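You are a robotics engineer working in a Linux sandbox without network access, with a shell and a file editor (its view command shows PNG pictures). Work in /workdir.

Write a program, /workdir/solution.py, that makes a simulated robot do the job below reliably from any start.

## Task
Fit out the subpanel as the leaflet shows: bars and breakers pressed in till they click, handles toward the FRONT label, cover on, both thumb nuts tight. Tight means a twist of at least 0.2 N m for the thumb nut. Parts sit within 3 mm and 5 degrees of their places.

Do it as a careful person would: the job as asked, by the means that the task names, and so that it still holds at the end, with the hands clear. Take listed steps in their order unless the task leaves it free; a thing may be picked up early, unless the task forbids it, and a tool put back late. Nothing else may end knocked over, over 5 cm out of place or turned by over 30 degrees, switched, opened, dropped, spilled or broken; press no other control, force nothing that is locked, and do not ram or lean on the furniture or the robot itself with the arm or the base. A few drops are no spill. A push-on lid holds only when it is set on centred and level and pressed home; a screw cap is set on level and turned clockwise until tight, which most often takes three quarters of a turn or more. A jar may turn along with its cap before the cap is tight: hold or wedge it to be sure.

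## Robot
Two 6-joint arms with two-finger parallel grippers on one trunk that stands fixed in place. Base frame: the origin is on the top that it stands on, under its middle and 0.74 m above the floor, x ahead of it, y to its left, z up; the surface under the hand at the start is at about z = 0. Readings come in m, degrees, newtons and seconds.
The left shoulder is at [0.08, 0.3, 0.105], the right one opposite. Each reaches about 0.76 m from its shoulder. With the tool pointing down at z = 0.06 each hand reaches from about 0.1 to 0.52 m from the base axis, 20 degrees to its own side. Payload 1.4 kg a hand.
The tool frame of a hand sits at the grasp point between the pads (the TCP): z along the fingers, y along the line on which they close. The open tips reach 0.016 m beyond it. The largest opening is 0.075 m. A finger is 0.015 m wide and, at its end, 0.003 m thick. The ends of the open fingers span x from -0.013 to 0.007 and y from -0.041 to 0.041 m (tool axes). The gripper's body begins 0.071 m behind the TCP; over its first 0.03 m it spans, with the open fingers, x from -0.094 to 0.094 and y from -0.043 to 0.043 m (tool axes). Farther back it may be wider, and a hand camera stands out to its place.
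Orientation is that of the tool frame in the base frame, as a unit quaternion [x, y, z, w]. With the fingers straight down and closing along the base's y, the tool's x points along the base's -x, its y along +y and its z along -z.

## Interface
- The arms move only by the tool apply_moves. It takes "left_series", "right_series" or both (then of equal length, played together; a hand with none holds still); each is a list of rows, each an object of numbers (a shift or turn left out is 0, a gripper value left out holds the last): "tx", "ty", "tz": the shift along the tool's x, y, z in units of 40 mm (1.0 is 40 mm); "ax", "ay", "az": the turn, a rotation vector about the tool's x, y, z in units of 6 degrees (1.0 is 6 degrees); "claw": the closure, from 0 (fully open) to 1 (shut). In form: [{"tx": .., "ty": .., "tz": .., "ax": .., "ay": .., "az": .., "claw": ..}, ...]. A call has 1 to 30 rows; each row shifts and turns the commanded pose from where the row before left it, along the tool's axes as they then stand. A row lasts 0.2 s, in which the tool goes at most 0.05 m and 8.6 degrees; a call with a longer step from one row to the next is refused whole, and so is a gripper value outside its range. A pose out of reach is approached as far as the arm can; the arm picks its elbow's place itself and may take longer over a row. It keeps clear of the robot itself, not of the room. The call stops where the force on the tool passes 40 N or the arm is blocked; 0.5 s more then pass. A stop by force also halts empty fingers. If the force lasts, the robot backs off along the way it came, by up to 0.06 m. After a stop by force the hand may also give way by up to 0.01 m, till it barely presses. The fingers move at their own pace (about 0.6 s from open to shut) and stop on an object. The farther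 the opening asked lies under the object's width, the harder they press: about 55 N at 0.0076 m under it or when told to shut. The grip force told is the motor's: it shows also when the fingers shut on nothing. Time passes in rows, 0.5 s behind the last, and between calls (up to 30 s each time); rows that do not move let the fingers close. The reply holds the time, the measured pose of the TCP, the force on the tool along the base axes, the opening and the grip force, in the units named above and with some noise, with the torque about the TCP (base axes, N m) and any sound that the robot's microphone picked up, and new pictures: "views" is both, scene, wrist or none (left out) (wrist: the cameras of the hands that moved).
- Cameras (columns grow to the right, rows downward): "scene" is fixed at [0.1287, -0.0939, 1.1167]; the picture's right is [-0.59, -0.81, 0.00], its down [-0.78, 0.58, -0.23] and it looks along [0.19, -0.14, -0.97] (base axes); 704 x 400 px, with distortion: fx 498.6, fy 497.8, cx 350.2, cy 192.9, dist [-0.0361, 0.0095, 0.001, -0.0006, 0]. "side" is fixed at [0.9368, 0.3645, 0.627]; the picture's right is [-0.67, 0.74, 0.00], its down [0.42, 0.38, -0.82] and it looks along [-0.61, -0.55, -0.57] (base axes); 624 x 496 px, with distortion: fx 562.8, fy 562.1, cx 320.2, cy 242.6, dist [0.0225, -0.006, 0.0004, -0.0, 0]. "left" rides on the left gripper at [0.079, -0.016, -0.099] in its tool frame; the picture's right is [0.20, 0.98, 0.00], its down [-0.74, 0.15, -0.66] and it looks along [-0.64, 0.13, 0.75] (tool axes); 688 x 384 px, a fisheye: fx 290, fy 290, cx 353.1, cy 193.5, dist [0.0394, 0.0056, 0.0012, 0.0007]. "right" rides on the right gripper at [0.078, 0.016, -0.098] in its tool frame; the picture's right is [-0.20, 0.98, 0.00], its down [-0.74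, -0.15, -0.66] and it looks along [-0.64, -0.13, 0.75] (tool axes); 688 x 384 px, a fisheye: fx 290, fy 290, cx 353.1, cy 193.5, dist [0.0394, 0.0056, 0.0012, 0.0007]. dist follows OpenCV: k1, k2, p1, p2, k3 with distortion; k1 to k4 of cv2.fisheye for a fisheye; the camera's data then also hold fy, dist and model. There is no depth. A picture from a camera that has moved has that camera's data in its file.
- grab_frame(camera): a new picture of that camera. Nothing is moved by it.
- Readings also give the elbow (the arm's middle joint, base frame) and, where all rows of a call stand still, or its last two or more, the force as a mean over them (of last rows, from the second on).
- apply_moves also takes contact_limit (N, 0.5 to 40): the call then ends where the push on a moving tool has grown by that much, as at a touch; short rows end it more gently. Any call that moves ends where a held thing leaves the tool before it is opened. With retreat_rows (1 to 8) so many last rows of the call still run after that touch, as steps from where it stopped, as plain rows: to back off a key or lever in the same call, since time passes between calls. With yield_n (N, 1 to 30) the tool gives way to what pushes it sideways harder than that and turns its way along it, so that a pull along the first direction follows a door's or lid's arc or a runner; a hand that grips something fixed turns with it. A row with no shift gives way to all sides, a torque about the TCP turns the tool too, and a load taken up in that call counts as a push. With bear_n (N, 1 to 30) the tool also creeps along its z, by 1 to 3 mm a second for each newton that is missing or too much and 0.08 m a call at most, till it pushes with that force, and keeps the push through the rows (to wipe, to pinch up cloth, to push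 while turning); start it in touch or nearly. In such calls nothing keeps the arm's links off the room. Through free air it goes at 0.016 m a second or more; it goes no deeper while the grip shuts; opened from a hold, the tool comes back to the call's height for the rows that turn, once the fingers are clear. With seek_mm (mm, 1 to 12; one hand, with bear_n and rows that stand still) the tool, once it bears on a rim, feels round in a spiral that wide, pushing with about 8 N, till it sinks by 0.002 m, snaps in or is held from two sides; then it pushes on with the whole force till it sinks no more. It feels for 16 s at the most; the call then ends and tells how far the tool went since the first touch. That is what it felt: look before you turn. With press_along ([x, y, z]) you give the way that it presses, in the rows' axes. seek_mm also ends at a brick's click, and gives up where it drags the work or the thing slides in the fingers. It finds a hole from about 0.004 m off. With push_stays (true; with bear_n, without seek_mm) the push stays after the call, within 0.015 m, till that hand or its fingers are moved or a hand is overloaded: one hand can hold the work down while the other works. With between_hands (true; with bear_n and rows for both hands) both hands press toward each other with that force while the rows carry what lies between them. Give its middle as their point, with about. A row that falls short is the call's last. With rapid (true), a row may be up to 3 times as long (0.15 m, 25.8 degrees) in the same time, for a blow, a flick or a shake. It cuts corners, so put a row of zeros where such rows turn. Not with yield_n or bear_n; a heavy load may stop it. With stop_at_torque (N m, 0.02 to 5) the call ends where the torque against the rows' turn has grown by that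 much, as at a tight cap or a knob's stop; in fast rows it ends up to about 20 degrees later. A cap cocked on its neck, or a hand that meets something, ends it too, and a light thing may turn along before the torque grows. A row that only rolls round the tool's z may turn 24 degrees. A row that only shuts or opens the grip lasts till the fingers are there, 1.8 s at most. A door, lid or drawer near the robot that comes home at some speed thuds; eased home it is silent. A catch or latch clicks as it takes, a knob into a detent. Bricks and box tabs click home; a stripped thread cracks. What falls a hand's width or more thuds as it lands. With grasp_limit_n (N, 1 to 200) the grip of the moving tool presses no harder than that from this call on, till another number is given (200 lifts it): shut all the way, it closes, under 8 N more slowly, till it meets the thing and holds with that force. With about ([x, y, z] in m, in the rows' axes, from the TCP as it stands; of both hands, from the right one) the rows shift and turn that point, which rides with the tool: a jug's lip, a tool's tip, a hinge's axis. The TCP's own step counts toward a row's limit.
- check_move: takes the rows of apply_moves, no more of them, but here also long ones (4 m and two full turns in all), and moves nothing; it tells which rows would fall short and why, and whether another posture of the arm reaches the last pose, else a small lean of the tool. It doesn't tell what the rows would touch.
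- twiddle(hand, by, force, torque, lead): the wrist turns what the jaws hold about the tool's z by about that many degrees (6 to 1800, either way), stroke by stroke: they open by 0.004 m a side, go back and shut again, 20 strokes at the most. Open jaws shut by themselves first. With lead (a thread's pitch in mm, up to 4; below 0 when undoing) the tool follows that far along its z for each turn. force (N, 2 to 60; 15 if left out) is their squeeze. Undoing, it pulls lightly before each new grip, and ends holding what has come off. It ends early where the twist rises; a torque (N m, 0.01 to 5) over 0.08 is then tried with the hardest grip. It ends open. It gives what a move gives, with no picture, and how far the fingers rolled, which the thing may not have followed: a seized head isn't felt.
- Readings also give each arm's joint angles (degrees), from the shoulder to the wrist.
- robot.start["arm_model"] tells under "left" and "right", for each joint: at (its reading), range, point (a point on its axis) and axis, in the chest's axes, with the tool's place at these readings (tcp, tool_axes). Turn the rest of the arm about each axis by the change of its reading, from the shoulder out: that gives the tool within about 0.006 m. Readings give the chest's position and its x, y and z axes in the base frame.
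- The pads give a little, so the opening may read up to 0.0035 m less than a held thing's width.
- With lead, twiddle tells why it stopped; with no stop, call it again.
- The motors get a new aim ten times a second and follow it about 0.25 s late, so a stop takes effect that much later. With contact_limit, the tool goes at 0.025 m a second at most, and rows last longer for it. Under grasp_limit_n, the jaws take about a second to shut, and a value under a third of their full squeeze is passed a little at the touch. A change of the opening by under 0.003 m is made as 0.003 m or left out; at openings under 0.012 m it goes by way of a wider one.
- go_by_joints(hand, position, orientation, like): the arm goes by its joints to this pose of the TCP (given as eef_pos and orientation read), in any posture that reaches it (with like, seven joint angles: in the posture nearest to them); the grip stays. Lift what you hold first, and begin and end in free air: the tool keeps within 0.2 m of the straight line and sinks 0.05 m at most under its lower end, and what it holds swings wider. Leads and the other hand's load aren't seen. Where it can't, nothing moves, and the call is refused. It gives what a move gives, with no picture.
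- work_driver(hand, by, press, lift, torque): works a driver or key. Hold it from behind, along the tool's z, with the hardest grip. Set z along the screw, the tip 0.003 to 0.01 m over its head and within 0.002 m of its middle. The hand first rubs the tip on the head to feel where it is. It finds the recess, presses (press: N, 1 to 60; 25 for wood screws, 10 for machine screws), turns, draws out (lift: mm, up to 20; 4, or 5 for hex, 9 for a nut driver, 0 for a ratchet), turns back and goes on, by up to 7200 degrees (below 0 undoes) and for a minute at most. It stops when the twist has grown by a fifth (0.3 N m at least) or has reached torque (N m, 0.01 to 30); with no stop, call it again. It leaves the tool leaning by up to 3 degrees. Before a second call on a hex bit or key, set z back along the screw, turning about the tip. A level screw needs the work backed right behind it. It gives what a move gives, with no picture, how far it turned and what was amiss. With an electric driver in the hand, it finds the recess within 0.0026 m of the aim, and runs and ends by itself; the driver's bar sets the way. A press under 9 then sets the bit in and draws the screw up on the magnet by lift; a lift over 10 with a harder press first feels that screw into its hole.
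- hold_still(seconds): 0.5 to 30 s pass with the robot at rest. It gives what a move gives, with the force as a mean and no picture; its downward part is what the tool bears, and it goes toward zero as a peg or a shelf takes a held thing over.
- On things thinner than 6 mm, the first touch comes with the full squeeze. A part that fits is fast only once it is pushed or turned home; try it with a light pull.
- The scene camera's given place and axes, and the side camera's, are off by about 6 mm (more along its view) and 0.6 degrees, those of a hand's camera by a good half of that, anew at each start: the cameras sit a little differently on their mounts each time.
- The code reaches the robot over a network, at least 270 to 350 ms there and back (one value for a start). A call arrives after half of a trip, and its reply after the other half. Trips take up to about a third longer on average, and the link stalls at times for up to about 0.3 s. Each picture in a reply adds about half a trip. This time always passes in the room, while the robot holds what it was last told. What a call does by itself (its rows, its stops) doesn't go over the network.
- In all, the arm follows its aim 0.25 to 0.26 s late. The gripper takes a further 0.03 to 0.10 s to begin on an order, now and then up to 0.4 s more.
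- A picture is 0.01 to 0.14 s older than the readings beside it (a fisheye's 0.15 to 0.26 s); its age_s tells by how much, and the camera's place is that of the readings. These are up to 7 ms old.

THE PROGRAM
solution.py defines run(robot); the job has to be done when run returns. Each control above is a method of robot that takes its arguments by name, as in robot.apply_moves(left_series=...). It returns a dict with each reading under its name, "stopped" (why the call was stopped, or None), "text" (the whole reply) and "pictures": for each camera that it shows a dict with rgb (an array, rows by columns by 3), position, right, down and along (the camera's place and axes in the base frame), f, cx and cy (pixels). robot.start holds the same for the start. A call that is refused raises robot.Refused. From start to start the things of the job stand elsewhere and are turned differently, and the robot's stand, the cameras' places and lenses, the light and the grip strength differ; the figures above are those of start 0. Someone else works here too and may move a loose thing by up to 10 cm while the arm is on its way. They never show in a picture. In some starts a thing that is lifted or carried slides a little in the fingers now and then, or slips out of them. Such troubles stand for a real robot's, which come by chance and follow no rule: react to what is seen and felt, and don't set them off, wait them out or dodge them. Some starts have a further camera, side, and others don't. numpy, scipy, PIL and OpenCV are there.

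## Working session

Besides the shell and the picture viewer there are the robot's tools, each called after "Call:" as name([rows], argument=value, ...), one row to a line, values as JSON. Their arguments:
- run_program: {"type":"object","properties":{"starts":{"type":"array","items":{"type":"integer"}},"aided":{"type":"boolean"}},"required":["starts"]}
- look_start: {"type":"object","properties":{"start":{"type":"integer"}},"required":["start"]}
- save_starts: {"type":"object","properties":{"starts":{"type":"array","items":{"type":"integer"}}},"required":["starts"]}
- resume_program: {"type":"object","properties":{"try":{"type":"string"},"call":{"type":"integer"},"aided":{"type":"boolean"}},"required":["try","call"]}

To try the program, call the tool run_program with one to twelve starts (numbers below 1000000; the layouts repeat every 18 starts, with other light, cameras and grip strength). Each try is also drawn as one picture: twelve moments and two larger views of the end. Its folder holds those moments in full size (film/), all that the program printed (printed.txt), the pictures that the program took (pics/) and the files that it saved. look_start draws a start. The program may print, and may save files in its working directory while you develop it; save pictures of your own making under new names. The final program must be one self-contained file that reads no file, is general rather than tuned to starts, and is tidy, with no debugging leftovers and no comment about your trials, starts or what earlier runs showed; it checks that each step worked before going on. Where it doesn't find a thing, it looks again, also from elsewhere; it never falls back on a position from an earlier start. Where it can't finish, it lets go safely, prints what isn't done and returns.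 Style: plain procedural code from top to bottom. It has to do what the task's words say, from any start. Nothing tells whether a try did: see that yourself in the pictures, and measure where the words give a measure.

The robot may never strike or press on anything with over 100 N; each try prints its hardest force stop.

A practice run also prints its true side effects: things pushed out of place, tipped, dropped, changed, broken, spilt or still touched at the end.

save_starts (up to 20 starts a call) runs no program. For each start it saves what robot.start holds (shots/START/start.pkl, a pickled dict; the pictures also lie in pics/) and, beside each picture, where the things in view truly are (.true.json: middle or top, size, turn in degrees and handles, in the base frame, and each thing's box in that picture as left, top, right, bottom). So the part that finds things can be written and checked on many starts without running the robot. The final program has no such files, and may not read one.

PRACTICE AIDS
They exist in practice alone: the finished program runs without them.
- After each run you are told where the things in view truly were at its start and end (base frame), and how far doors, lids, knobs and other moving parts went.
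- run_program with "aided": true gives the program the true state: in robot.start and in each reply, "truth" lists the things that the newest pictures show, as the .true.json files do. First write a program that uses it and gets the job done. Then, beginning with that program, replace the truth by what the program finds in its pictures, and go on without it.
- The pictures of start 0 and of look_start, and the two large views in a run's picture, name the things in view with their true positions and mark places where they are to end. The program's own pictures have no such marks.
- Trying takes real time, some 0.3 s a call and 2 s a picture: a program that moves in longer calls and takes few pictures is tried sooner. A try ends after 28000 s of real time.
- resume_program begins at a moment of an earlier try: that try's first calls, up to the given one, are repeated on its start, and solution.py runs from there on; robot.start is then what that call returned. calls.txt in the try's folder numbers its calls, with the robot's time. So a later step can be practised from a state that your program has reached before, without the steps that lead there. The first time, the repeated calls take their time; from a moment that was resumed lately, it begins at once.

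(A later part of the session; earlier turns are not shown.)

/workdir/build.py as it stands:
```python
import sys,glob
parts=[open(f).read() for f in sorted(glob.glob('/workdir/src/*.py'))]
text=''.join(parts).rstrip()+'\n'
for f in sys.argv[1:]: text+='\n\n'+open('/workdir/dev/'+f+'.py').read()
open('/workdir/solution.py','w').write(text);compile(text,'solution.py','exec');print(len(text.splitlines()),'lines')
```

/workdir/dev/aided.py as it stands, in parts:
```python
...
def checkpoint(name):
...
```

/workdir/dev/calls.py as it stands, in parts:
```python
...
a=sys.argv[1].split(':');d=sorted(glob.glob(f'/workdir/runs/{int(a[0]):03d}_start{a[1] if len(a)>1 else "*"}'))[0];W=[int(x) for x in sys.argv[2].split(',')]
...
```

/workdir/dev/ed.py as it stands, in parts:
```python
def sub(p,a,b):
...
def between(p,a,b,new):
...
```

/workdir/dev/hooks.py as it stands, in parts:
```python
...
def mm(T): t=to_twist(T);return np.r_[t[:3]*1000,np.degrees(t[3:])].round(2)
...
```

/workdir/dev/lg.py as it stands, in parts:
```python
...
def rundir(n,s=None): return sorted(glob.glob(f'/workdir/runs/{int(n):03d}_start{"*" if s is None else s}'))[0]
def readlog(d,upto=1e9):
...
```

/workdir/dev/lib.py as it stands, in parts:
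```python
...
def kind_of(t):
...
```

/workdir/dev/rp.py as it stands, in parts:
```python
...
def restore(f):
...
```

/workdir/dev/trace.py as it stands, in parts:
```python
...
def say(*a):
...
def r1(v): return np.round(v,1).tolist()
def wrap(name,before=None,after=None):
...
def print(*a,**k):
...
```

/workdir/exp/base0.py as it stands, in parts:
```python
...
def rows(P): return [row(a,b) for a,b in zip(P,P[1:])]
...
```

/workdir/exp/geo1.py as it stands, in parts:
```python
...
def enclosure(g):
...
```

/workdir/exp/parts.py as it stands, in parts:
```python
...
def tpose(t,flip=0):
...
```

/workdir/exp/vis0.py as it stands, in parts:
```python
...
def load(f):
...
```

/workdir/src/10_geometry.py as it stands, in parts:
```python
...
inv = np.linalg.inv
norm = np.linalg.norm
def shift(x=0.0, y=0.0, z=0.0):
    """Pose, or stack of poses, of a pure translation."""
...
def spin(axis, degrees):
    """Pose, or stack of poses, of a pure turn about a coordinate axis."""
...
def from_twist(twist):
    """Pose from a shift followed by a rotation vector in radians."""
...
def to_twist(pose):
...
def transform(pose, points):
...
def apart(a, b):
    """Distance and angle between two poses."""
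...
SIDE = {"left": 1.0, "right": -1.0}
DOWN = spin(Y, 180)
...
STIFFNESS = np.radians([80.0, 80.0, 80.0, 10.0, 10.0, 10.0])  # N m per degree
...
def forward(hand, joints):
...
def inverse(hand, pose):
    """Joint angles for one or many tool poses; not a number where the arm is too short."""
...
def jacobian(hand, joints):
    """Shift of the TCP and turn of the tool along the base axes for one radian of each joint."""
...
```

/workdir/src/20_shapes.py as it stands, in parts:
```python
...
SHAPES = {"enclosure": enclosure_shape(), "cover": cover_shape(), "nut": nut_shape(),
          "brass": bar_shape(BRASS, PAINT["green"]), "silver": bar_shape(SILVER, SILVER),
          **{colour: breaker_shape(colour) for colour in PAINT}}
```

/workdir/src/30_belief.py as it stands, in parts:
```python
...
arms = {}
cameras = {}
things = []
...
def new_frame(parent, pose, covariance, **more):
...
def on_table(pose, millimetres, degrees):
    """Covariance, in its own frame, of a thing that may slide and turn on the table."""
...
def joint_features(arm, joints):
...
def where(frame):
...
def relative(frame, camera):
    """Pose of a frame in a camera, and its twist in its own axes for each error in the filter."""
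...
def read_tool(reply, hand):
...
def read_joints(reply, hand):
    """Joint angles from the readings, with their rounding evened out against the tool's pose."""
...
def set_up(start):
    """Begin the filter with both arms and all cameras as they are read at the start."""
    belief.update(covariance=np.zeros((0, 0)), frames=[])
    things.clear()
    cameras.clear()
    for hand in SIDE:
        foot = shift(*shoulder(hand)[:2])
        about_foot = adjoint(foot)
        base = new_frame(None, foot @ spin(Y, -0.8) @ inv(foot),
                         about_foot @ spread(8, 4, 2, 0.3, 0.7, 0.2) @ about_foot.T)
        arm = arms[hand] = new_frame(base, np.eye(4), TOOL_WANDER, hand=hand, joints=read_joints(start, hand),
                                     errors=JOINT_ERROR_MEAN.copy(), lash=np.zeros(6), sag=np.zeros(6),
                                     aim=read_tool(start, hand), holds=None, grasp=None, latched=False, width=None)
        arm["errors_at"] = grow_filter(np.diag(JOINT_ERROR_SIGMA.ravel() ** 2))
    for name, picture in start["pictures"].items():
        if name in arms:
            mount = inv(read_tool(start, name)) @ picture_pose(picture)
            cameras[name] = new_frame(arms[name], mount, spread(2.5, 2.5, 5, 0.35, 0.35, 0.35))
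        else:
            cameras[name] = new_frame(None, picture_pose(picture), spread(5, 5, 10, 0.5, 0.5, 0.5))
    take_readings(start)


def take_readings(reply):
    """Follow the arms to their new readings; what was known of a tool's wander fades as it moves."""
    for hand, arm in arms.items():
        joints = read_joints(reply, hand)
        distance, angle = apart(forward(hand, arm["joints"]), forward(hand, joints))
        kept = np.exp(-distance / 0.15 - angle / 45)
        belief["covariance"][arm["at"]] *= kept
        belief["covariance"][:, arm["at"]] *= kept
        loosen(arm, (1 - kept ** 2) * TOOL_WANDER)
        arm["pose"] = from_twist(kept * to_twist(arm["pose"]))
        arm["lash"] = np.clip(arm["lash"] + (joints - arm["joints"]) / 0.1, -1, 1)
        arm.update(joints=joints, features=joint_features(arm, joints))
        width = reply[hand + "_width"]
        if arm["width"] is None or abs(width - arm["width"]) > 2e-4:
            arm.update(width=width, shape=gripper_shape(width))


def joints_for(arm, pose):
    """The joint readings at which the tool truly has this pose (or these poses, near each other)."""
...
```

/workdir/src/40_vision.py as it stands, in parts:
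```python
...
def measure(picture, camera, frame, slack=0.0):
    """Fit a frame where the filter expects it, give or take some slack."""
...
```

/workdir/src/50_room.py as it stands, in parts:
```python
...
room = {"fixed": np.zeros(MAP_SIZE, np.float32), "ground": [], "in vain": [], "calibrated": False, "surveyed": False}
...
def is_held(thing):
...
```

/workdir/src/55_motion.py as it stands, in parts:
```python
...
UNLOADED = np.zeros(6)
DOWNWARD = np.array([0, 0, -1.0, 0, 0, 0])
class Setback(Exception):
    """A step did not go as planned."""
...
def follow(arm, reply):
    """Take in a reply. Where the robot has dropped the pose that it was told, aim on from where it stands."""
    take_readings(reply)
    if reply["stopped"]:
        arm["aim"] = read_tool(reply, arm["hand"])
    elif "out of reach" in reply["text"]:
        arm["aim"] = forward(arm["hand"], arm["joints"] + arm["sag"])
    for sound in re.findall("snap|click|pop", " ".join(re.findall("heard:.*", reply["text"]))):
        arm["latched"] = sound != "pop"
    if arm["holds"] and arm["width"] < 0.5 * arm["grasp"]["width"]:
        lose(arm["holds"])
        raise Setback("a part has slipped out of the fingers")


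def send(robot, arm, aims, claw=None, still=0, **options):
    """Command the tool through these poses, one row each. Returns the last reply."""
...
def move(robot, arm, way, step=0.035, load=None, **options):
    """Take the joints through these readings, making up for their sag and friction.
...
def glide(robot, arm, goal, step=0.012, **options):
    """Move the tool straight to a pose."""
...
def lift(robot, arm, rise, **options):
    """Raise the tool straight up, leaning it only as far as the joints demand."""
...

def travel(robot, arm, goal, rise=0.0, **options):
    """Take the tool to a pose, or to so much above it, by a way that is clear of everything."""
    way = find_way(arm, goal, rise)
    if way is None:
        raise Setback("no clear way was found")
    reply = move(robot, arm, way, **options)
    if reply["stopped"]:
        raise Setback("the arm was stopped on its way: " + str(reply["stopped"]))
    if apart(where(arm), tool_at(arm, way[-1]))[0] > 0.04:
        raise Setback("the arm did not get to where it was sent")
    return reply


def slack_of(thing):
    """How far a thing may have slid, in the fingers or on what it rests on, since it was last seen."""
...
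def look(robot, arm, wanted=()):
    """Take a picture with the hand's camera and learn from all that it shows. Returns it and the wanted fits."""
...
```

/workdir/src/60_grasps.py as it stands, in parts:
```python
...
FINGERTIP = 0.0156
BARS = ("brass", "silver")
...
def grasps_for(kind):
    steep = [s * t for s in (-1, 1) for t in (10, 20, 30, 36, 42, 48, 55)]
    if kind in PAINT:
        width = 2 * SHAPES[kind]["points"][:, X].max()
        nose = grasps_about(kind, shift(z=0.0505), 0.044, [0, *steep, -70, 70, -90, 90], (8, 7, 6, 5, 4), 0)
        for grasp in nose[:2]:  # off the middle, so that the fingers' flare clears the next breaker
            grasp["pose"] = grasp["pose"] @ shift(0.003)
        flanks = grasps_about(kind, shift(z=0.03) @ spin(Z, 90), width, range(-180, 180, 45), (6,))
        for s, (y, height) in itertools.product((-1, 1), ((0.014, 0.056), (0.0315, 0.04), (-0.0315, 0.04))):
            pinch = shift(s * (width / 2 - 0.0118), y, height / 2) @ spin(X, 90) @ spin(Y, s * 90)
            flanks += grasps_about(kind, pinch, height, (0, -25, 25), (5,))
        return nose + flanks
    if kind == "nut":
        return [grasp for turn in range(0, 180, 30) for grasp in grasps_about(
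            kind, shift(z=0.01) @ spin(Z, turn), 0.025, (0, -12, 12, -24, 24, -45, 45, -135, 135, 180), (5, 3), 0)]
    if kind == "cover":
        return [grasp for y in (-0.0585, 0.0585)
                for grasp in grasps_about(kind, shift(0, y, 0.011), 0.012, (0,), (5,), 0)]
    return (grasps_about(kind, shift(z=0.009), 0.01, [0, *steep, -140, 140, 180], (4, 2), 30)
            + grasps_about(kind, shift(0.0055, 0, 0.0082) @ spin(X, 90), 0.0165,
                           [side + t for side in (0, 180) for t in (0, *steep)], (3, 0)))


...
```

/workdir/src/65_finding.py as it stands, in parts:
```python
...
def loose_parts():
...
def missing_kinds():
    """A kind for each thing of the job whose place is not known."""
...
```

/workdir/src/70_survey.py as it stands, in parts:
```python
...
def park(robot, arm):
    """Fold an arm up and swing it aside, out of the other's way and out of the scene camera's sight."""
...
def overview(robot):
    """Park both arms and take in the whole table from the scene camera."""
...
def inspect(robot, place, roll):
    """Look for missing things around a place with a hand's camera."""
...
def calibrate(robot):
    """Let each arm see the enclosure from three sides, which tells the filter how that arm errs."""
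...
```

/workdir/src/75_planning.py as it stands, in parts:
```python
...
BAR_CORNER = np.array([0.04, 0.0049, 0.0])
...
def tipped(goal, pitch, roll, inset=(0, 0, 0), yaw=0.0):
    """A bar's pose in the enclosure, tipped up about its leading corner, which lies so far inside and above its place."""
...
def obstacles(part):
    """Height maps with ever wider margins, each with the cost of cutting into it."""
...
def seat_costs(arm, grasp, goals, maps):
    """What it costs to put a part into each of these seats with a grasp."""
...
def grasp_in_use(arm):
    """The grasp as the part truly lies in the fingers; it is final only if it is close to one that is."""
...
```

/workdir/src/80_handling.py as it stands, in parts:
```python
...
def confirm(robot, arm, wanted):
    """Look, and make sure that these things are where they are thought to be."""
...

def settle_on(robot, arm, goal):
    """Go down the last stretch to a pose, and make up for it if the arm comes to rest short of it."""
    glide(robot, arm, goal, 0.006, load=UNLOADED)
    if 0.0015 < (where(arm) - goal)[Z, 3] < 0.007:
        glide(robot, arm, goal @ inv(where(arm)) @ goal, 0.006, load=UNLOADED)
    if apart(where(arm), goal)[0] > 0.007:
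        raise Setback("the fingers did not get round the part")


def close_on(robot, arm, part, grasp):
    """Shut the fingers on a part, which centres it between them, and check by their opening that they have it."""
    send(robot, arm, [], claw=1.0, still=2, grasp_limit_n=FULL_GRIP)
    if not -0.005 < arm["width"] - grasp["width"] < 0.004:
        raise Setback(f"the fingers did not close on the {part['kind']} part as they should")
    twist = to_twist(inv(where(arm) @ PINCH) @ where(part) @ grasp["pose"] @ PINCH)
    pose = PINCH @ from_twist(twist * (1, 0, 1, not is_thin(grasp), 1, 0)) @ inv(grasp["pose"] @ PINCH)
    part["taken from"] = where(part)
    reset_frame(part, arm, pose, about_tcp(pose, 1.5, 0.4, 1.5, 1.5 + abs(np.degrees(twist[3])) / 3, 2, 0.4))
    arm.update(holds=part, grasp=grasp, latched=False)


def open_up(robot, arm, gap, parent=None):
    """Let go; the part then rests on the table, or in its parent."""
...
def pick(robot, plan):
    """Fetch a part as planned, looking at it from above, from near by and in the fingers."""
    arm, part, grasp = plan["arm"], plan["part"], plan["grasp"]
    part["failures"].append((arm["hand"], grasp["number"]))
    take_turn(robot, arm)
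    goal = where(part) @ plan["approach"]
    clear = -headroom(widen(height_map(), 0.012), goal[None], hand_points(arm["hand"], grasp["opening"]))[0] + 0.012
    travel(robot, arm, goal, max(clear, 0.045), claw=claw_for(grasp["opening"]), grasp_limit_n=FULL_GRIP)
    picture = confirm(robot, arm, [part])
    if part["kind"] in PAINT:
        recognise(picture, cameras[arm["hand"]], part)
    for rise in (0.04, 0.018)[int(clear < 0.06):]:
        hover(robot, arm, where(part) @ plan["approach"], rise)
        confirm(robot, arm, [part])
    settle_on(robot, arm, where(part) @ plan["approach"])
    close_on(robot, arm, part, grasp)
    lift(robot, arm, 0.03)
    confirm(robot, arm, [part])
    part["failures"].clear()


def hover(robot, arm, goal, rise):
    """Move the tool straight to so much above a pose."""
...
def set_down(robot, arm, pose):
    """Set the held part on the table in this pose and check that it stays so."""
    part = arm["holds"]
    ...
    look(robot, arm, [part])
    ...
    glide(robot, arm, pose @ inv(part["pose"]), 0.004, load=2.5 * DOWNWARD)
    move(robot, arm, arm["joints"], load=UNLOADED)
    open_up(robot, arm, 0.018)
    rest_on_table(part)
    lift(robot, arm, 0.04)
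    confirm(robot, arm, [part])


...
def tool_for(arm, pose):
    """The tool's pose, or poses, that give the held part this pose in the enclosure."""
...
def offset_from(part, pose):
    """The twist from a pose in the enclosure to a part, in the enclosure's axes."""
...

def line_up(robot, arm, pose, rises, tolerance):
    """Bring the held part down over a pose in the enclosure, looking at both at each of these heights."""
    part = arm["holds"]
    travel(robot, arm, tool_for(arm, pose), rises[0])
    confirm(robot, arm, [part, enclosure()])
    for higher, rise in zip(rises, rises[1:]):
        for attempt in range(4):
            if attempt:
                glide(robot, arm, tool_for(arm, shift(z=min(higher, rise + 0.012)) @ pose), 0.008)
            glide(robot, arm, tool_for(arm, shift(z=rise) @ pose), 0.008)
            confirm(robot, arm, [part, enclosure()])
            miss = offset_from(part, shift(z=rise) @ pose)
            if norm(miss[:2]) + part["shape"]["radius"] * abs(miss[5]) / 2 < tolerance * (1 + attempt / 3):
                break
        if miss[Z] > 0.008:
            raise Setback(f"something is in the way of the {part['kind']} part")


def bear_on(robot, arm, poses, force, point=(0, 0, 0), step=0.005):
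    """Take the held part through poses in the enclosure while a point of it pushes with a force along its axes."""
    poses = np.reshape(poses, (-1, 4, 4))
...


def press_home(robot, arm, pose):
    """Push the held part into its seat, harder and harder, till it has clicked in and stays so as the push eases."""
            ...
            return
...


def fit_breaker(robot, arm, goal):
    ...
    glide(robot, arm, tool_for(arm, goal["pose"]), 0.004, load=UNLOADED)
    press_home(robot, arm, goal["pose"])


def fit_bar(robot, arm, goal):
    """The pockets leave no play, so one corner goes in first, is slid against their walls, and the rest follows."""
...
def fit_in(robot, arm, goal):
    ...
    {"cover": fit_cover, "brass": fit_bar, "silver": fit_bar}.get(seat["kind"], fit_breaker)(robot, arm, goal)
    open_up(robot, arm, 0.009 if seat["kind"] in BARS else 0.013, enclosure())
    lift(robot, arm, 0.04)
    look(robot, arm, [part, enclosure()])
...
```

```bash
cd /workdir; cat > exp/d3.py <<'E'
exec(open('/workdir/dev/rp.py').read())
for spec in sys.argv[1:]:
    d=rundir(*spec.split(':'));cps=sorted(int(f.split('_')[-1][:-4]) for f in glob.glob(d+'/cp_*.pkl'))
    st=[e[1] for e in readlog(d) if e[0]=='call' and (e[4].get('stopped') or 'out of reach' in e[4].get('text',''))];print(spec,'stops',st)
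    for c in cps[::5]:
        restore(f'{d}/cp_{c}.pkl');a=arms['right'];print(c,a['sag'].round(1),a['joints'].round(),end=' | ')
    print()
E
OMP_NUM_THREADS=1 python exp/d3.py 23:21 23:19 | sed 's/  */ /g; s/\. / /g'; python dev/calls.py 23:21 498 | cut -c1-400
```

```text
23:21 stops [498, 511, 512]
0 [0 0 0 0 0 0.] [ 0 26 74 82 0 0.] | 92 [ 0.2 -0.6 0.5 -0.1 -0.2 0 ] [-130 11 76 66 0 -0.] | 140 [ 0.2 -0.1 -0.3 -0.6 0.1 0.2] [-10 17 108 26 51 -59.] | 179 [ 0.1 -0.2 -0.8 0 0.1 0.2] [ 12 37 74 66 -2 -91.] | 226 [ 0.1 0.1 -0.6 -0 -0.6 -0.2] [ 52 12 99 57 -10 -35.] | 254 [ 0.2 -0.2 -0.4 0.6 -0.2 0.3] [-130 11 76 65 0 0.] | 319 [ 0.3 -0.1 -1.1 0.7 -0.1 0.4] [ -6 29 77 70 -3 -85.] | 393 [-0.2 -0.3 -0 0.4 -0.2 0.2] [-130 11 77 65 -0 0.] | 449 [-0.2 -0.3 -0 0.4 -0.2 0.2] [-130 11 77 65 -0 0.] | 512 [ 1.4 -0.7 -1.6 -5 5 -1.3] [ 56 14 97 66 2 -34.] | 552 [-0.1 -1 0.7 1.2 -2.3 -0.8] [ 72 48 44 65 3 -18.] | 606 [-0.8 -1.2 -3.4 3.1 -2.7 -0.7] [ 13 36 63 79 -32 89.] | 658 [-1.2 1.8 -5 3.5 2.5 0.5] [-129 8 85 63 -5 -1.] | 705 [-2.3 -1.2 -3.9 3.6 0.3 -2.9] [ -9 -33 137 25 4 -10.] | 726 [-2.2 -3.4 -2.7 5 0.1 -2.3] [ -6 -13 152 -14 2 -5.] | 745 [-1.6 -2.1 -3.3 3.5 -0.6 -2 ] [ -5 -6 116 27 0 -5.] | 766 [-1.4 -2.7 -2.1 3 -1.1 -2.1] [ -4 10 121 7 -1 -4.] | 793 [-2.9 -1.1 -3.7 3.2 0.5 -3.2] [ -7 -34 138 26 1 -8.] | 
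23:19 stops [165, 188, 189, 190, 191, 226, 519]
0 [0 0 0 0 0 0.] [ 0 26 74 82 0 0.] | 145 [-0 -1 0.5 -0.1 -0.2 -0.1] [-38 52 48 54 -22 38.] | 197 [ 3.4 -0.1 -5 2 -5 3.3] [ 11 -42 136 86 7 -79.] | 246 [ 0.1 -0.4 -0.1 0.7 0.3 0.3] [ 38 33 77 69 1 -64.] | 296 [ 0.4 -0.1 -1.8 1.6 0.4 0.2] [ 15 -18 120 78 0 103.] | 318 [ 0.2 -0.6 -0.7 1 -1 -0.1] [-43 25 79 73 -0 -66.] | 372 [ 0.1 -0.9 -1.9 1.8 -0.6 0.2] [-55 52 39 83 5 3.] | 429 [-0 -0.6 -0.8 1.5 -0.5 -0.2] [-48 -1 109 71 -2 41.] | 483 [-0.2 0.2 -2.4 1.3 -0.2 -0.3] [-130 10 80 65 -0 0.] | 539 [ 0.3 -0.4 -1.4 0.7 -1.2 0.2] [ 21 -18 123 73 -0 -70.] | 580 [ 0.2 -1.3 -1.7 0.8 0.7 0.1] [-55 27 80 71 -1 103.] | 620 [-0.4 0.4 -1.5 0.8 1.3 0.3] [-130 9 77 65 -1 -1.] | 666 [ 0.1 -1 -1.7 1.2 0.5 0.4] [-42 21 96 68 -42 99.] | 685 [ 0.1 -0.9 -1.7 1.2 -0.2 0 ] [-41 19 85 81 -45 98.] | 710 [ 0.2 -1.5 -1.2 1.7 -1.2 -0 ] [30 24 94 60 -0 16.] | 746 [-0.7 0.6 -1.5 1.2 -0.1 0.1] [-130 8 79 64 -2 -0.] | 787 [-0.3 -1.4 -0.9 0.5 0.6 -0.4] [-46 18 105 54 -37 88.] | 816 [-0.1 -0.8 -1.5 1.2 1.4 -0.1] [-74 14 103 59 -1 104.] | 
498 apply_moves {'right_series': 9} [0.2529, -0.0589, 0.0983] [58.2, 21.2, 0.0, 87.1, 77.0, 95.5, -28.4] [0.7, 1.7, 5.9] [0.13, 0.17, -0.08] 0.0432 stopped in row 9 (right hand): the force on the tool passed its limit at 40 N (the readings are from after the stop); the commanded pose is now the measured one
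```

```bash
cd /workdir; cat > exp/aim1.py <<'E'
exec(open('/workdir/dev/rp.py').read())
for spec in sys.argv[1:]:
    L=readlog(rundir(*spec.split(':')));st=L[0][1];aim={h:read_tool(st,h) for h in SIDE};E={0:[],1:[]};stopped=False
    for e in L:
        if e[0]!='call' or e[2]!='apply_moves': continue
        h=[k[:-7] for k in e[3] if k.endswith('_series')][0];r=e[4];rows=e[3][h+'_series']
        for w in rows: aim[h]=aim[h]@from_twist(np.r_[[w[k]*.04 for k in('tx','ty','tz')],np.radians([w[k]*6 for k in('ax','ay','az')])])
        if r['stopped'] or 'out of reach' in r['text']: break
        q=read_joints(r,h);W=np.r_[r[h+'_force'],r[h+'_wrist_torque']];c=q-W@jacobian(h,q)/STIFFNESS
        still=all(abs(w[k])<1e-9 for w in rows[-2:] for k in('tx','ty','tz','ax','ay','az'))
        if h=='right': E[still].append(np.r_[c-inverse(h,aim[h]),mm(inv(aim[h])@forward(h,c))])
    for k in E: print(spec,k,len(E[k]),'mean',np.mean(E[k],0).round(2),'\n   std',np.std(E[k],0).round(2))
E
OMP_NUM_THREADS=1 python exp/aim1.py 23:21 23:23 23:24| sed 's/  */ /g'
```

```text
23:21 0 203 mean [-0.11 -0.37 0.73 -0.08 0.09 -0.06 2.29 1.53 0.42 -0.2 0.27 0.04] 
 std [0.27 0.65 0.58 2.19 0.66 0.34 9.06 5.69 3.34 1.45 2.33 0.39]
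23:21 1 111 mean [-0.16 -0.43 0.79 0.18 0.12 -0.07 2.68 2.33 0.4 -0.44 0.32 0.01] 
 std [0.28 0.49 0.48 1.49 0.63 0.35 6.74 4.91 3.43 1.2 1.67 0.38]
23:23 0 68 mean [ 0.29 0.17 -0.02 0.56 -0.06 0.17 3.72 -0.11 -0.16 0.15 0.87 -0.24] 
 std [ 0.31 0.68 0.57 3.4 0.63 0.4 14.72 7.68 4.14 1.97 3.74 0.65]
23:23 1 41 mean [ 0.28 0.26 -0.08 0.72 0.1 0.21 3.75 0.54 0.55 0.04 0.97 -0.16] 
 std [ 0.32 0.71 0.52 2.69 0.59 0.33 11.37 6.93 4.35 1.77 2.99 0.6 ]
23:24 0 123 mean [-0.02 0.03 -0.41 0.57 0.06 0.03 0.36 -0.25 -2.34 0.04 0.2 0.07] 
 std [ 0.25 0.82 0.74 3.46 0.62 0.4 15.22 7.96 4.52 2.08 3.91 0.47]
23:24 1 76 mean [-0.04 0.02 -0.48 0.54 0.18 0.06 0.34 0.19 -2.49 -0.1 0.1 0.1 ] 
 std [ 0.26 0.77 0.76 2.89 0.6 0.38 12.12 8.07 4.65 2.12 3.16 0.54]
```

```bash
cd /workdir; cat dev/ed.py; cat > /tmp/e1.py <<'E'
exec(open('/workdir/dev/ed.py').read())
sub('30_','holds=None, grasp=None, latched=False, width=None)','adrift=True, holds=None, grasp=None, latched=False,\n                                     width=None)')
sub('30_','''        arm.update(joints=joints, features=joint_features(arm, joints))''','''        arm.update(joints=joints, features=joint_features(arm, joints), told=reply[hand + "_joint angles"])''')
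sub('55_','''        arm["aim"] = read_tool(reply, arm["hand"])
    elif "out of reach" in reply["text"]:
        arm["aim"] = forward(arm["hand"], arm["joints"] + arm["sag"])
''','''        arm.update(aim=read_tool(reply, arm["hand"]), adrift=True)
    elif "out of reach" in reply["text"]:
        arm.update(aim=forward(arm["hand"], arm["joints"] + arm["sag"]), adrift=True)
''')
sub('55_','''def travel(robot, arm, goal, rise=0.0, **options):
    """Take the tool to a pose, or to so much above it, by a way that is clear of everything."""
''','''def realign(robot, arm):
    """Tell an arm in free air its aim outright, since a stop leaves that aim known only roughly."""
    aim = arm["aim"]
    try:
        reply = robot.go_by_joints(hand=arm["hand"], position=aim[:3, 3].tolist(), like=list(arm["told"]),
                                   orientation=Rotation.from_matrix(aim[:3, :3]).as_quat().tolist())
    except robot.Refused:
        return
    arm["adrift"] = False
    follow(arm, reply)
    arm["sag"] = np.clip(np.nan_to_num(inverse(arm["hand"], aim) - arm["joints"]), -2, 2)


def travel(robot, arm, goal, rise=0.0, **options):
    """Take the tool to a pose, or to so much above it, by a way that is clear of everything."""
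    if arm["adrift"]:
        realign(robot, arm)
''')
sub('60_','''(8, 7, 6, 5, 4), 0)
        for grasp in nose[:2]:  # off the middle, so that the fingers' flare clears the next breaker
            grasp["pose"] = grasp["pose"] @ shift(0.003)''','''(8, 7, 6, 5, 4), 0)
        for grasp in nose[:2]:  # higher and off the middle, so that the fingers' flare clears the next breaker
            grasp["pose"] = grasp["pose"] @ shift(0.0035, 0, -0.0015)''')
between('80_','def settle_on(','def close_on(','''def settle_on(robot, arm, goal):
    """Go down the last stretch to a pose, and make up for it if the arm comes to rest a little off it."""
    glide(robot, arm, goal, 0.006, load=UNLOADED)
    miss = (where(arm) - goal)[:3, 3]
    if 0.0015 < miss[Z] < 0.007 or 0.003 < norm(miss) < 0.009:
        glide(robot, arm, shift(*-miss * 0.8) @ goal, 0.006, load=UNLOADED)
    if apart(where(arm), goal)[0] > 0.007:
        raise Setback("the fingers did not get round the part")


''')
sub('80_','''    for rise in (0.04, 0.018)[int(clear < 0.06):]:
        hover(robot, arm, where(part) @ plan["approach"], rise)
''','''    top_side = where(part)[:3, Z] * (1, 1, 0)  # a part that lies is come at from here, clear of its shoulders
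    top_side -= goal[:3, Y] * (top_side @ goal[:3, Y])
    for rise in (0.04, 0.018)[int(clear < 0.06):]:
        hover(robot, arm, shift(*0.01 * top_side) @ where(part) @ plan["approach"], rise)
''')
between('80_','def line_up(','def bear_on(','''def line_up(robot, arm, pose, rises, tolerance):
    """Bring the held part down over a pose in the enclosure, looking at both at each of these heights."""
    part = arm["holds"]
    travel(robot, arm, tool_for(arm, pose), rises[0])
    confirm(robot, arm, [part, enclosure()])
    for higher, rise in zip(rises, rises[1:]):
        for attempt in range(4):
            if attempt:
                glide(robot, arm, tool_for(arm, shift(z=min(higher, rise + 0.012)) @ pose), 0.008)
            goal = tool_for(arm, shift(z=rise) @ pose)
            stopped = glide(robot, arm, goal, 0.005, contact_limit=22)["stopped"]
            if stopped or (where(arm) - goal)[Z, 3] > 0.007 or apart(where(arm), goal)[0] > 0.015:
                raise Setback(f"something is in the way of the {part['kind']} part")
            confirm(robot, arm, [part, enclosure()])
            miss = offset_from(part, shift(z=rise) @ pose)
            if norm(miss[:2]) + part["shape"]["radius"] * abs(miss[5]) / 2 < tolerance * (1 + attempt / 3):
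                break


''')
between('80_','def press_home(','def fit_bar(','''def press_home(robot, arm, tool, forces):
    """Push down at a pose of the tool, harder and harder, till a click is heard."""
    for force in forces:
        if arm["latched"] or move(robot, arm, joints_for(arm, tool), 0.006, load=force * DOWNWARD, still=1)["stopped"]:
            break
    move(robot, arm, joints_for(arm, tool), 0.008, load=3 * DOWNWARD)


def fit_breaker(robot, arm, goal):
    """Set a breaker on its blade, then press on its shoulders: fingers that still held it could lever it off again."""
    part, pose = arm["holds"], goal["pose"]
    line_up(robot, arm, pose, (0.075, 0.06, 0.02), 0.0014)
    glide(robot, arm, tool_for(arm, pose), 0.004, load=UNLOADED)
    for force in (4, 9, 14):
        bear_on(robot, arm, pose, (0, 0, -force))
        if offset_from(part, pose)[Z] < 0.0025:
            break
    else:
        raise Setback(f"the {part['kind']} breaker does not go onto its blade")
    bear_on(robot, arm, pose, (0, 0, -1))
    flip = 180 * (part["pose"][Y, Y] < 0)
    open_up(robot, arm, 0.008, enclosure())
    tool = where(enclosure()) @ pose @ shift(z=0.04 + FINGERTIP) @ spin(Z, flip) @ DOWN
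    glide(robot, arm, tool, 0.004, load=UNLOADED)
    press_home(robot, arm, tool, (14, 22, 29, 36, 42, 48))


''')
sub('80_','''    press_home(robot, arm, goal["pose"])
''','''    press_home(robot, arm, tool_for(arm, goal["pose"]), (10, 16, 24))
    if not arm["latched"]:
        raise Setback(f"the {arm['holds']['kind']} bar did not click in")
    open_up(robot, arm, 0.009, enclosure())
''')
sub('80_','''    move(robot, arm, arm["joints"], load=UNLOADED)


def joined''','''    move(robot, arm, arm["joints"], load=UNLOADED)
    open_up(robot, arm, 0.013, enclosure())


def joined''')
sub('80_','''    open_up(robot, arm, 0.009 if seat["kind"] in BARS else 0.013, enclosure())
''','')
E
python /tmp/e1.py; python build.py; sed -n '/^def fit_bar/,/^def joined/p' src/80*
```

```text
def sub(p,a,b):
    import glob
    p=glob.glob('/workdir/src/'+p+'*')[0] if '/' not in p else p;s=open(p).read();assert s.count(a)>=1,(p,a);open(p,'w').write(s.replace(a,b))
def between(p,a,b,new):
    import glob
    p=glob.glob('/workdir/src/'+p+'*')[0];s=open(p).read();i=s.index(a);j=s.index(b,i) if b else len(s);open(p,'w').write(s[:i]+new+s[j:])
2111 lines
def fit_bar(robot, arm, goal):
    """The pockets leave no play, so one corner goes in first, is slid against their walls, and the rest follows."""
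    signs = goal["corner"]
    corner = transform(goal["turn"], BAR_CORNER * signs)
    line_up(robot, arm, tipped(goal, 6, 15, (0.003, 0.002, 0)), (0.04, 0.02, 0.009), 0.0015)
    stages = [([tipped(goal, 6, 15, (0.003, 0.002, 0.003))], (0, 0, 3), corner),
              ([tipped(goal, 6, 15, (0.003, 0.0005, 0.001))], (0, 2.2, 3), corner),
              ([tipped(goal, 6, 15, (0, 0.0005, 0.001))], (2.2, 2.2, 3), corner),
              ([tipped(goal, pitch, 15, (0, 0.0005, 0.001), 0.7) for pitch in (4, 2, 0)], (2.2, 2.2, 3), corner / 2),
              ([tipped(goal, 0, roll) for roll in (15, 10, 5, 0)], (1.1, 2.2, 5), (0, 0, 0))]
    for poses, force, point in stages:
        bear_on(robot, arm, poses, force * (signs - (0, 0, 1)), point)
    press_home(robot, arm, tool_for(arm, goal["pose"]), (10, 16, 24))
    if not arm["latched"]:
        raise Setback(f"the {arm['holds']['kind']} bar did not click in")
    open_up(robot, arm, 0.009, enclosure())


def fit_cover(robot, arm, goal):
    pose = goal["pose"]
    line_up(robot, arm, pose, (0.05, 0.038, 0.02), 0.0015)
    bear_on(robot, arm, [shift(z=0.01) @ pose, pose], (0, 0, 0))
    bear_on(robot, arm, pose, (0, 0, -6), inv(arm["holds"]["pose"])[:3, 3] * (1, 1, 0))
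    move(robot, arm, arm["joints"], load=UNLOADED)
    open_up(robot, arm, 0.013, enclosure())


def joined(shape, part, pose):
```

```bash
cd /workdir; cat > dev/quick.py <<'E'
# aided: one survey pass, the rest from the truth
_TRUTH={}
_take0=take_readings
_overview=overview
def truth_now(robot):
    return robot.grab_frame(camera='scene').get('truth') or []
def survey(robot):
    checkpoint('');say('== survey',missing_kinds())
    for part in loose_parts():
        part["lost"] = not is_held(part) and not any(s["kind"] == part["kind"] and not s["part"] for s in seats)
    view = overview(robot)
    if enclosure() and not room["calibrated"]:
        calibrate(robot);room["calibrated"] = True
    for a in arms.values(): park(robot,a)
    T=truth_now(robot);E=where(enclosure())
    todo=[t for t in T if kind_of(t) in missing_kinds() and np.any(np.abs(transform(inv(E),t['centre'])[:2])>(.17,.086))]
    for t in sorted(todo,key=lambda t:t['centre'][1]):
        known=lambda:any(norm(transform(where(p),p['shape']['middle'])[:2]-t['centre'][:2])<.025 for p in loose_parts())
        for roll in (0,60):
            if not known(): inspect(robot,np.array(t['centre'][:2]),roll)
        if not known():
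            k=kind_of(t);say('FROM TRUTH',k,t['centre'],t['tilt']);pose=tpose(t)
            th=new_frame(None,pose,on_table(pose,4,2),kind=k,shape=SHAPES[k],lost=False,seated=False,failures=[]);things.append(th);room['ground'].append(pose[:2,3])
    view=overview(robot);room['surveyed']=True;say('surveyed, missing',missing_kinds(),f"real {_tm.time()-_T0:.0f}")
E
cat > dev/test10.py <<'E'
_CAP[0]=2200
def probe(robot,arm,goal,tag,corner,pic=True):
    part=arm['holds'];cam=cameras[arm['hand']];G=goal['seat']['pose'];sg=goal['corner']+(0,0,1)
    def co(T):
        t=to_twist(inv(G)@T@inv(goal['turn']));return np.r_[(transform(inv(G)@T,corner)-BAR_CORNER*goal['corner'])*1000*sg,np.degrees(t[3:])*(-sg[1],sg[0],sg[0]*sg[1])]
    r=send(robot,arm,[],still=1,views='wrist');fit=measure(r['pictures'][arm['hand']],cam,enclosure(),9*slack_of(enclosure()))
    rd=co(inv(where(enclosure()))@where(part));c=co(inv(fit['pose'])@relative(part,cam)[0]) if fit else rd*0
    say('  P',tag,'read',r1(rd),'cam',r1(c),round(fit['support'],2) if fit else None,'F',r[arm['hand']+'_force'])
def trial(robot,arm,goal,P,R,N,grip):
    signs=goal['corner'];corner=transform(goal['turn'],BAR_CORNER*signs);S=signs-(0,0,1)
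    say('TRIAL',arm['holds']['kind'],arm['hand'],signs,P,R,N,grip)
    line_up(robot,arm,tipped(goal,P,R,(.006,.003,0)),(.04,.02,.009),.0015)
    glide(robot,arm,tool_for(arm,tipped(goal,P,R,(.006,.003,.001))),.004,load=UNLOADED);probe(robot,arm,goal,'down',corner)
    if grip<200: send(robot,arm,[],claw=1.0,still=2,grasp_limit_n=grip)
    bear_on(robot,arm,tipped(goal,P,R,(.006,.003,.002)),S*(0,0,N),corner);probe(robot,arm,goal,'N',corner)
    bear_on(robot,arm,tipped(goal,P,R,(.006,.001,.001)),S*(0,1.5,N),corner);probe(robot,arm,goal,'y',corner)
    for f in (1,2,3,4,5):
        bear_on(robot,arm,tipped(goal,P,R,(0,.001,.001)),S*(f,1.5,N),corner);probe(robot,arm,goal,f'x{f}',corner)
    part=arm['holds'];look(robot,arm,[enclosure()])
    bear_on(robot,arm,[tipped(goal,p,R,(0,.001,.001)) for p in (P*2/3,P/3,0)],S*(2,1.5,N),corner/2);probe(robot,arm,goal,'pitch',corner)
    bear_on(robot,arm,[tipped(goal,0,r) for r in (R,R*2/3,R/3,0)],S*(1,1.5,N+1));probe(robot,arm,goal,'roll',corner)
    bear_on(robot,arm,goal['pose'],S*(0,0,N+1));probe(robot,arm,goal,'flat',corner)
    return corner
def fit_bar(robot,arm,goal):
    for k,(P,R,N,grip) in enumerate([(8,20,2,200),(8,20,4,200),(8,20,3,12),(8,20,3,200)]):
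        g=goal
        if k%2:
            g=dict(goal,corner=goal['corner']*(-1,1,1))
            if not np.isfinite(seat_costs(arm,grasp_in_use(arm),[g],obstacles(arm['holds']))[0]): g=goal
        corner=trial(robot,arm,g,P,R,N,grip)
        if arm['latched'] or k==3: break
        send(robot,arm,[],claw=1.0,still=2,grasp_limit_n=200);move(robot,arm,arm['joints'],load=UNLOADED);lift(robot,arm,.04);look(robot,arm,[arm['holds']])
    send(robot,arm,[],claw=1.0,still=2,grasp_limit_n=200)
    press_home(robot, arm, tool_for(arm, goal["pose"]), (10, 16, 24));probe(robot,arm,g,'final',corner)
    if not arm["latched"]: raise Setback("bar did not click in")
    open_up(robot, arm, 0.009, enclosure())
_ph=press_home
def press_home(robot,arm,tool,forces):
    for force in forces:
        if arm['latched']: break
        r=move(robot, arm, joints_for(arm, tool), 0.006, load=force * DOWNWARD, still=1);say('  press',force,r[arm['hand']+'_force'],r1(mm(inv(tool)@where(arm))))
        if r['stopped']: break
    move(robot, arm, joints_for(arm, tool), 0.008, load=3 * DOWNWARD)
wrap('realign',lambda r,a:say('  realign',a['sag'].round(1)),lambda o,r,a:say('  ->',a['sag'].round(1),a['adrift']))
E
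python build.py hooks trace quick test10; python -c "
import json;t=json.load(open('/workdir/shots/0/pics/000_scene.true.json'));print(str(t)[:900])"; ls shots/0 shots/0/pics
```

```text
2273 lines
{'time_s': 0.0, 'things': [{'name': 'subpanel enclosure', 'centre': [0.296, -0.202, 0.033], 'size': [0.336, 0.17, 0.066], 'yaw': -91.0, 'tilt': 0, 'foot_top_z': [0.0, 0.066], 'box': [256, 149, 427, 299]}, {'name': 'panel cover', 'centre': [0.497, -0.205, 0.01], 'size': [0.34, 0.174, 0.019], 'yaw': -91.0, 'tilt': 0, 'foot_top_z': [0.0, 0.019], 'box': [211, 90, 373, 227]}, {'name': 'brass ground bar', 'centre': [0.475, 0.025, 0.008], 'size': [0.08, 0.01, 0.015], 'yaw': -100.0, 'tilt': 0, 'foot_top_z': [0.0, 0.015], 'box': [195, 211, 231, 231]}, {'name': 'silver neutral bar', 'centre': [0.452, -0.455, 0.008], 'size': [0.08, 0.01, 0.015], 'yaw': -91.0, 'tilt': 0, 'foot_top_z': [0.0, 0.015], 'box': [374, 100, 404, 123]}, {'name': 'green double breaker', 'centre': [0.382, -0.442, 0.033], 'size': [0.05, 0.074, 0.066], 'yaw': -79.0, 'tilt': 0, 'foot_top_z': [0.0, 0.066], 'box': [385, 114, 424, 1
shots/0:
pics
start.pkl

shots/0/pics:
000_left.json
000_left.png
000_left.true.json
000_right.json
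000_right.png
000_right.true.json
000_scene.json
000_scene.png
000_scene.true.json
000_side.json
000_side.png
000_side.true.json
```

```bash
cd /workdir; grep -n "truth" dev/aided.py dev/test*.py dev/track.py | head -8 | cut -c1-220
```

```text
dev/aided.py:3:    for t in robot.start['truth']:
dev/aided.py:16:    p=where(part)[:3,3];T=[t for t in r.get('truth',[]) if kind_of(t)==part['kind']]
dev/test1.py:3:    for t in robot.start['truth']:
dev/test2.py:5:        r=move(robot,arm,q,.005,push=np.array([0,0,-F]),still=3);say(F,r['right_mean force'],r['right_eef_pos'],extra(r),[(t['centre'],t['foot_top_z']) for t in r['truth'] if 'red' in t['name'] and t['cent
dev/test2.py:8:    r=robot.apply_moves(right_series=[{}]*15,bear_n=30,views='wrist');say(r['right_force'],r['right_eef_pos'],extra(r),[(t['centre'],t['foot_top_z']) for t in r['truth'] if 'red' in t['name'] and t['centre
dev/test2.py:9:    r=robot.apply_moves(right_series=[{'tz':-.1}]*5+[{}]*2,views='wrist');say(r['right_force'],r['right_eef_pos'],extra(r),[(t['centre'],t['foot_top_z']) for t in r['truth'] if 'red' in t['name'] and t['ce
dev/test8.py:9:    T=[t for t in robot.start['truth'] if kind_of(t)]
```

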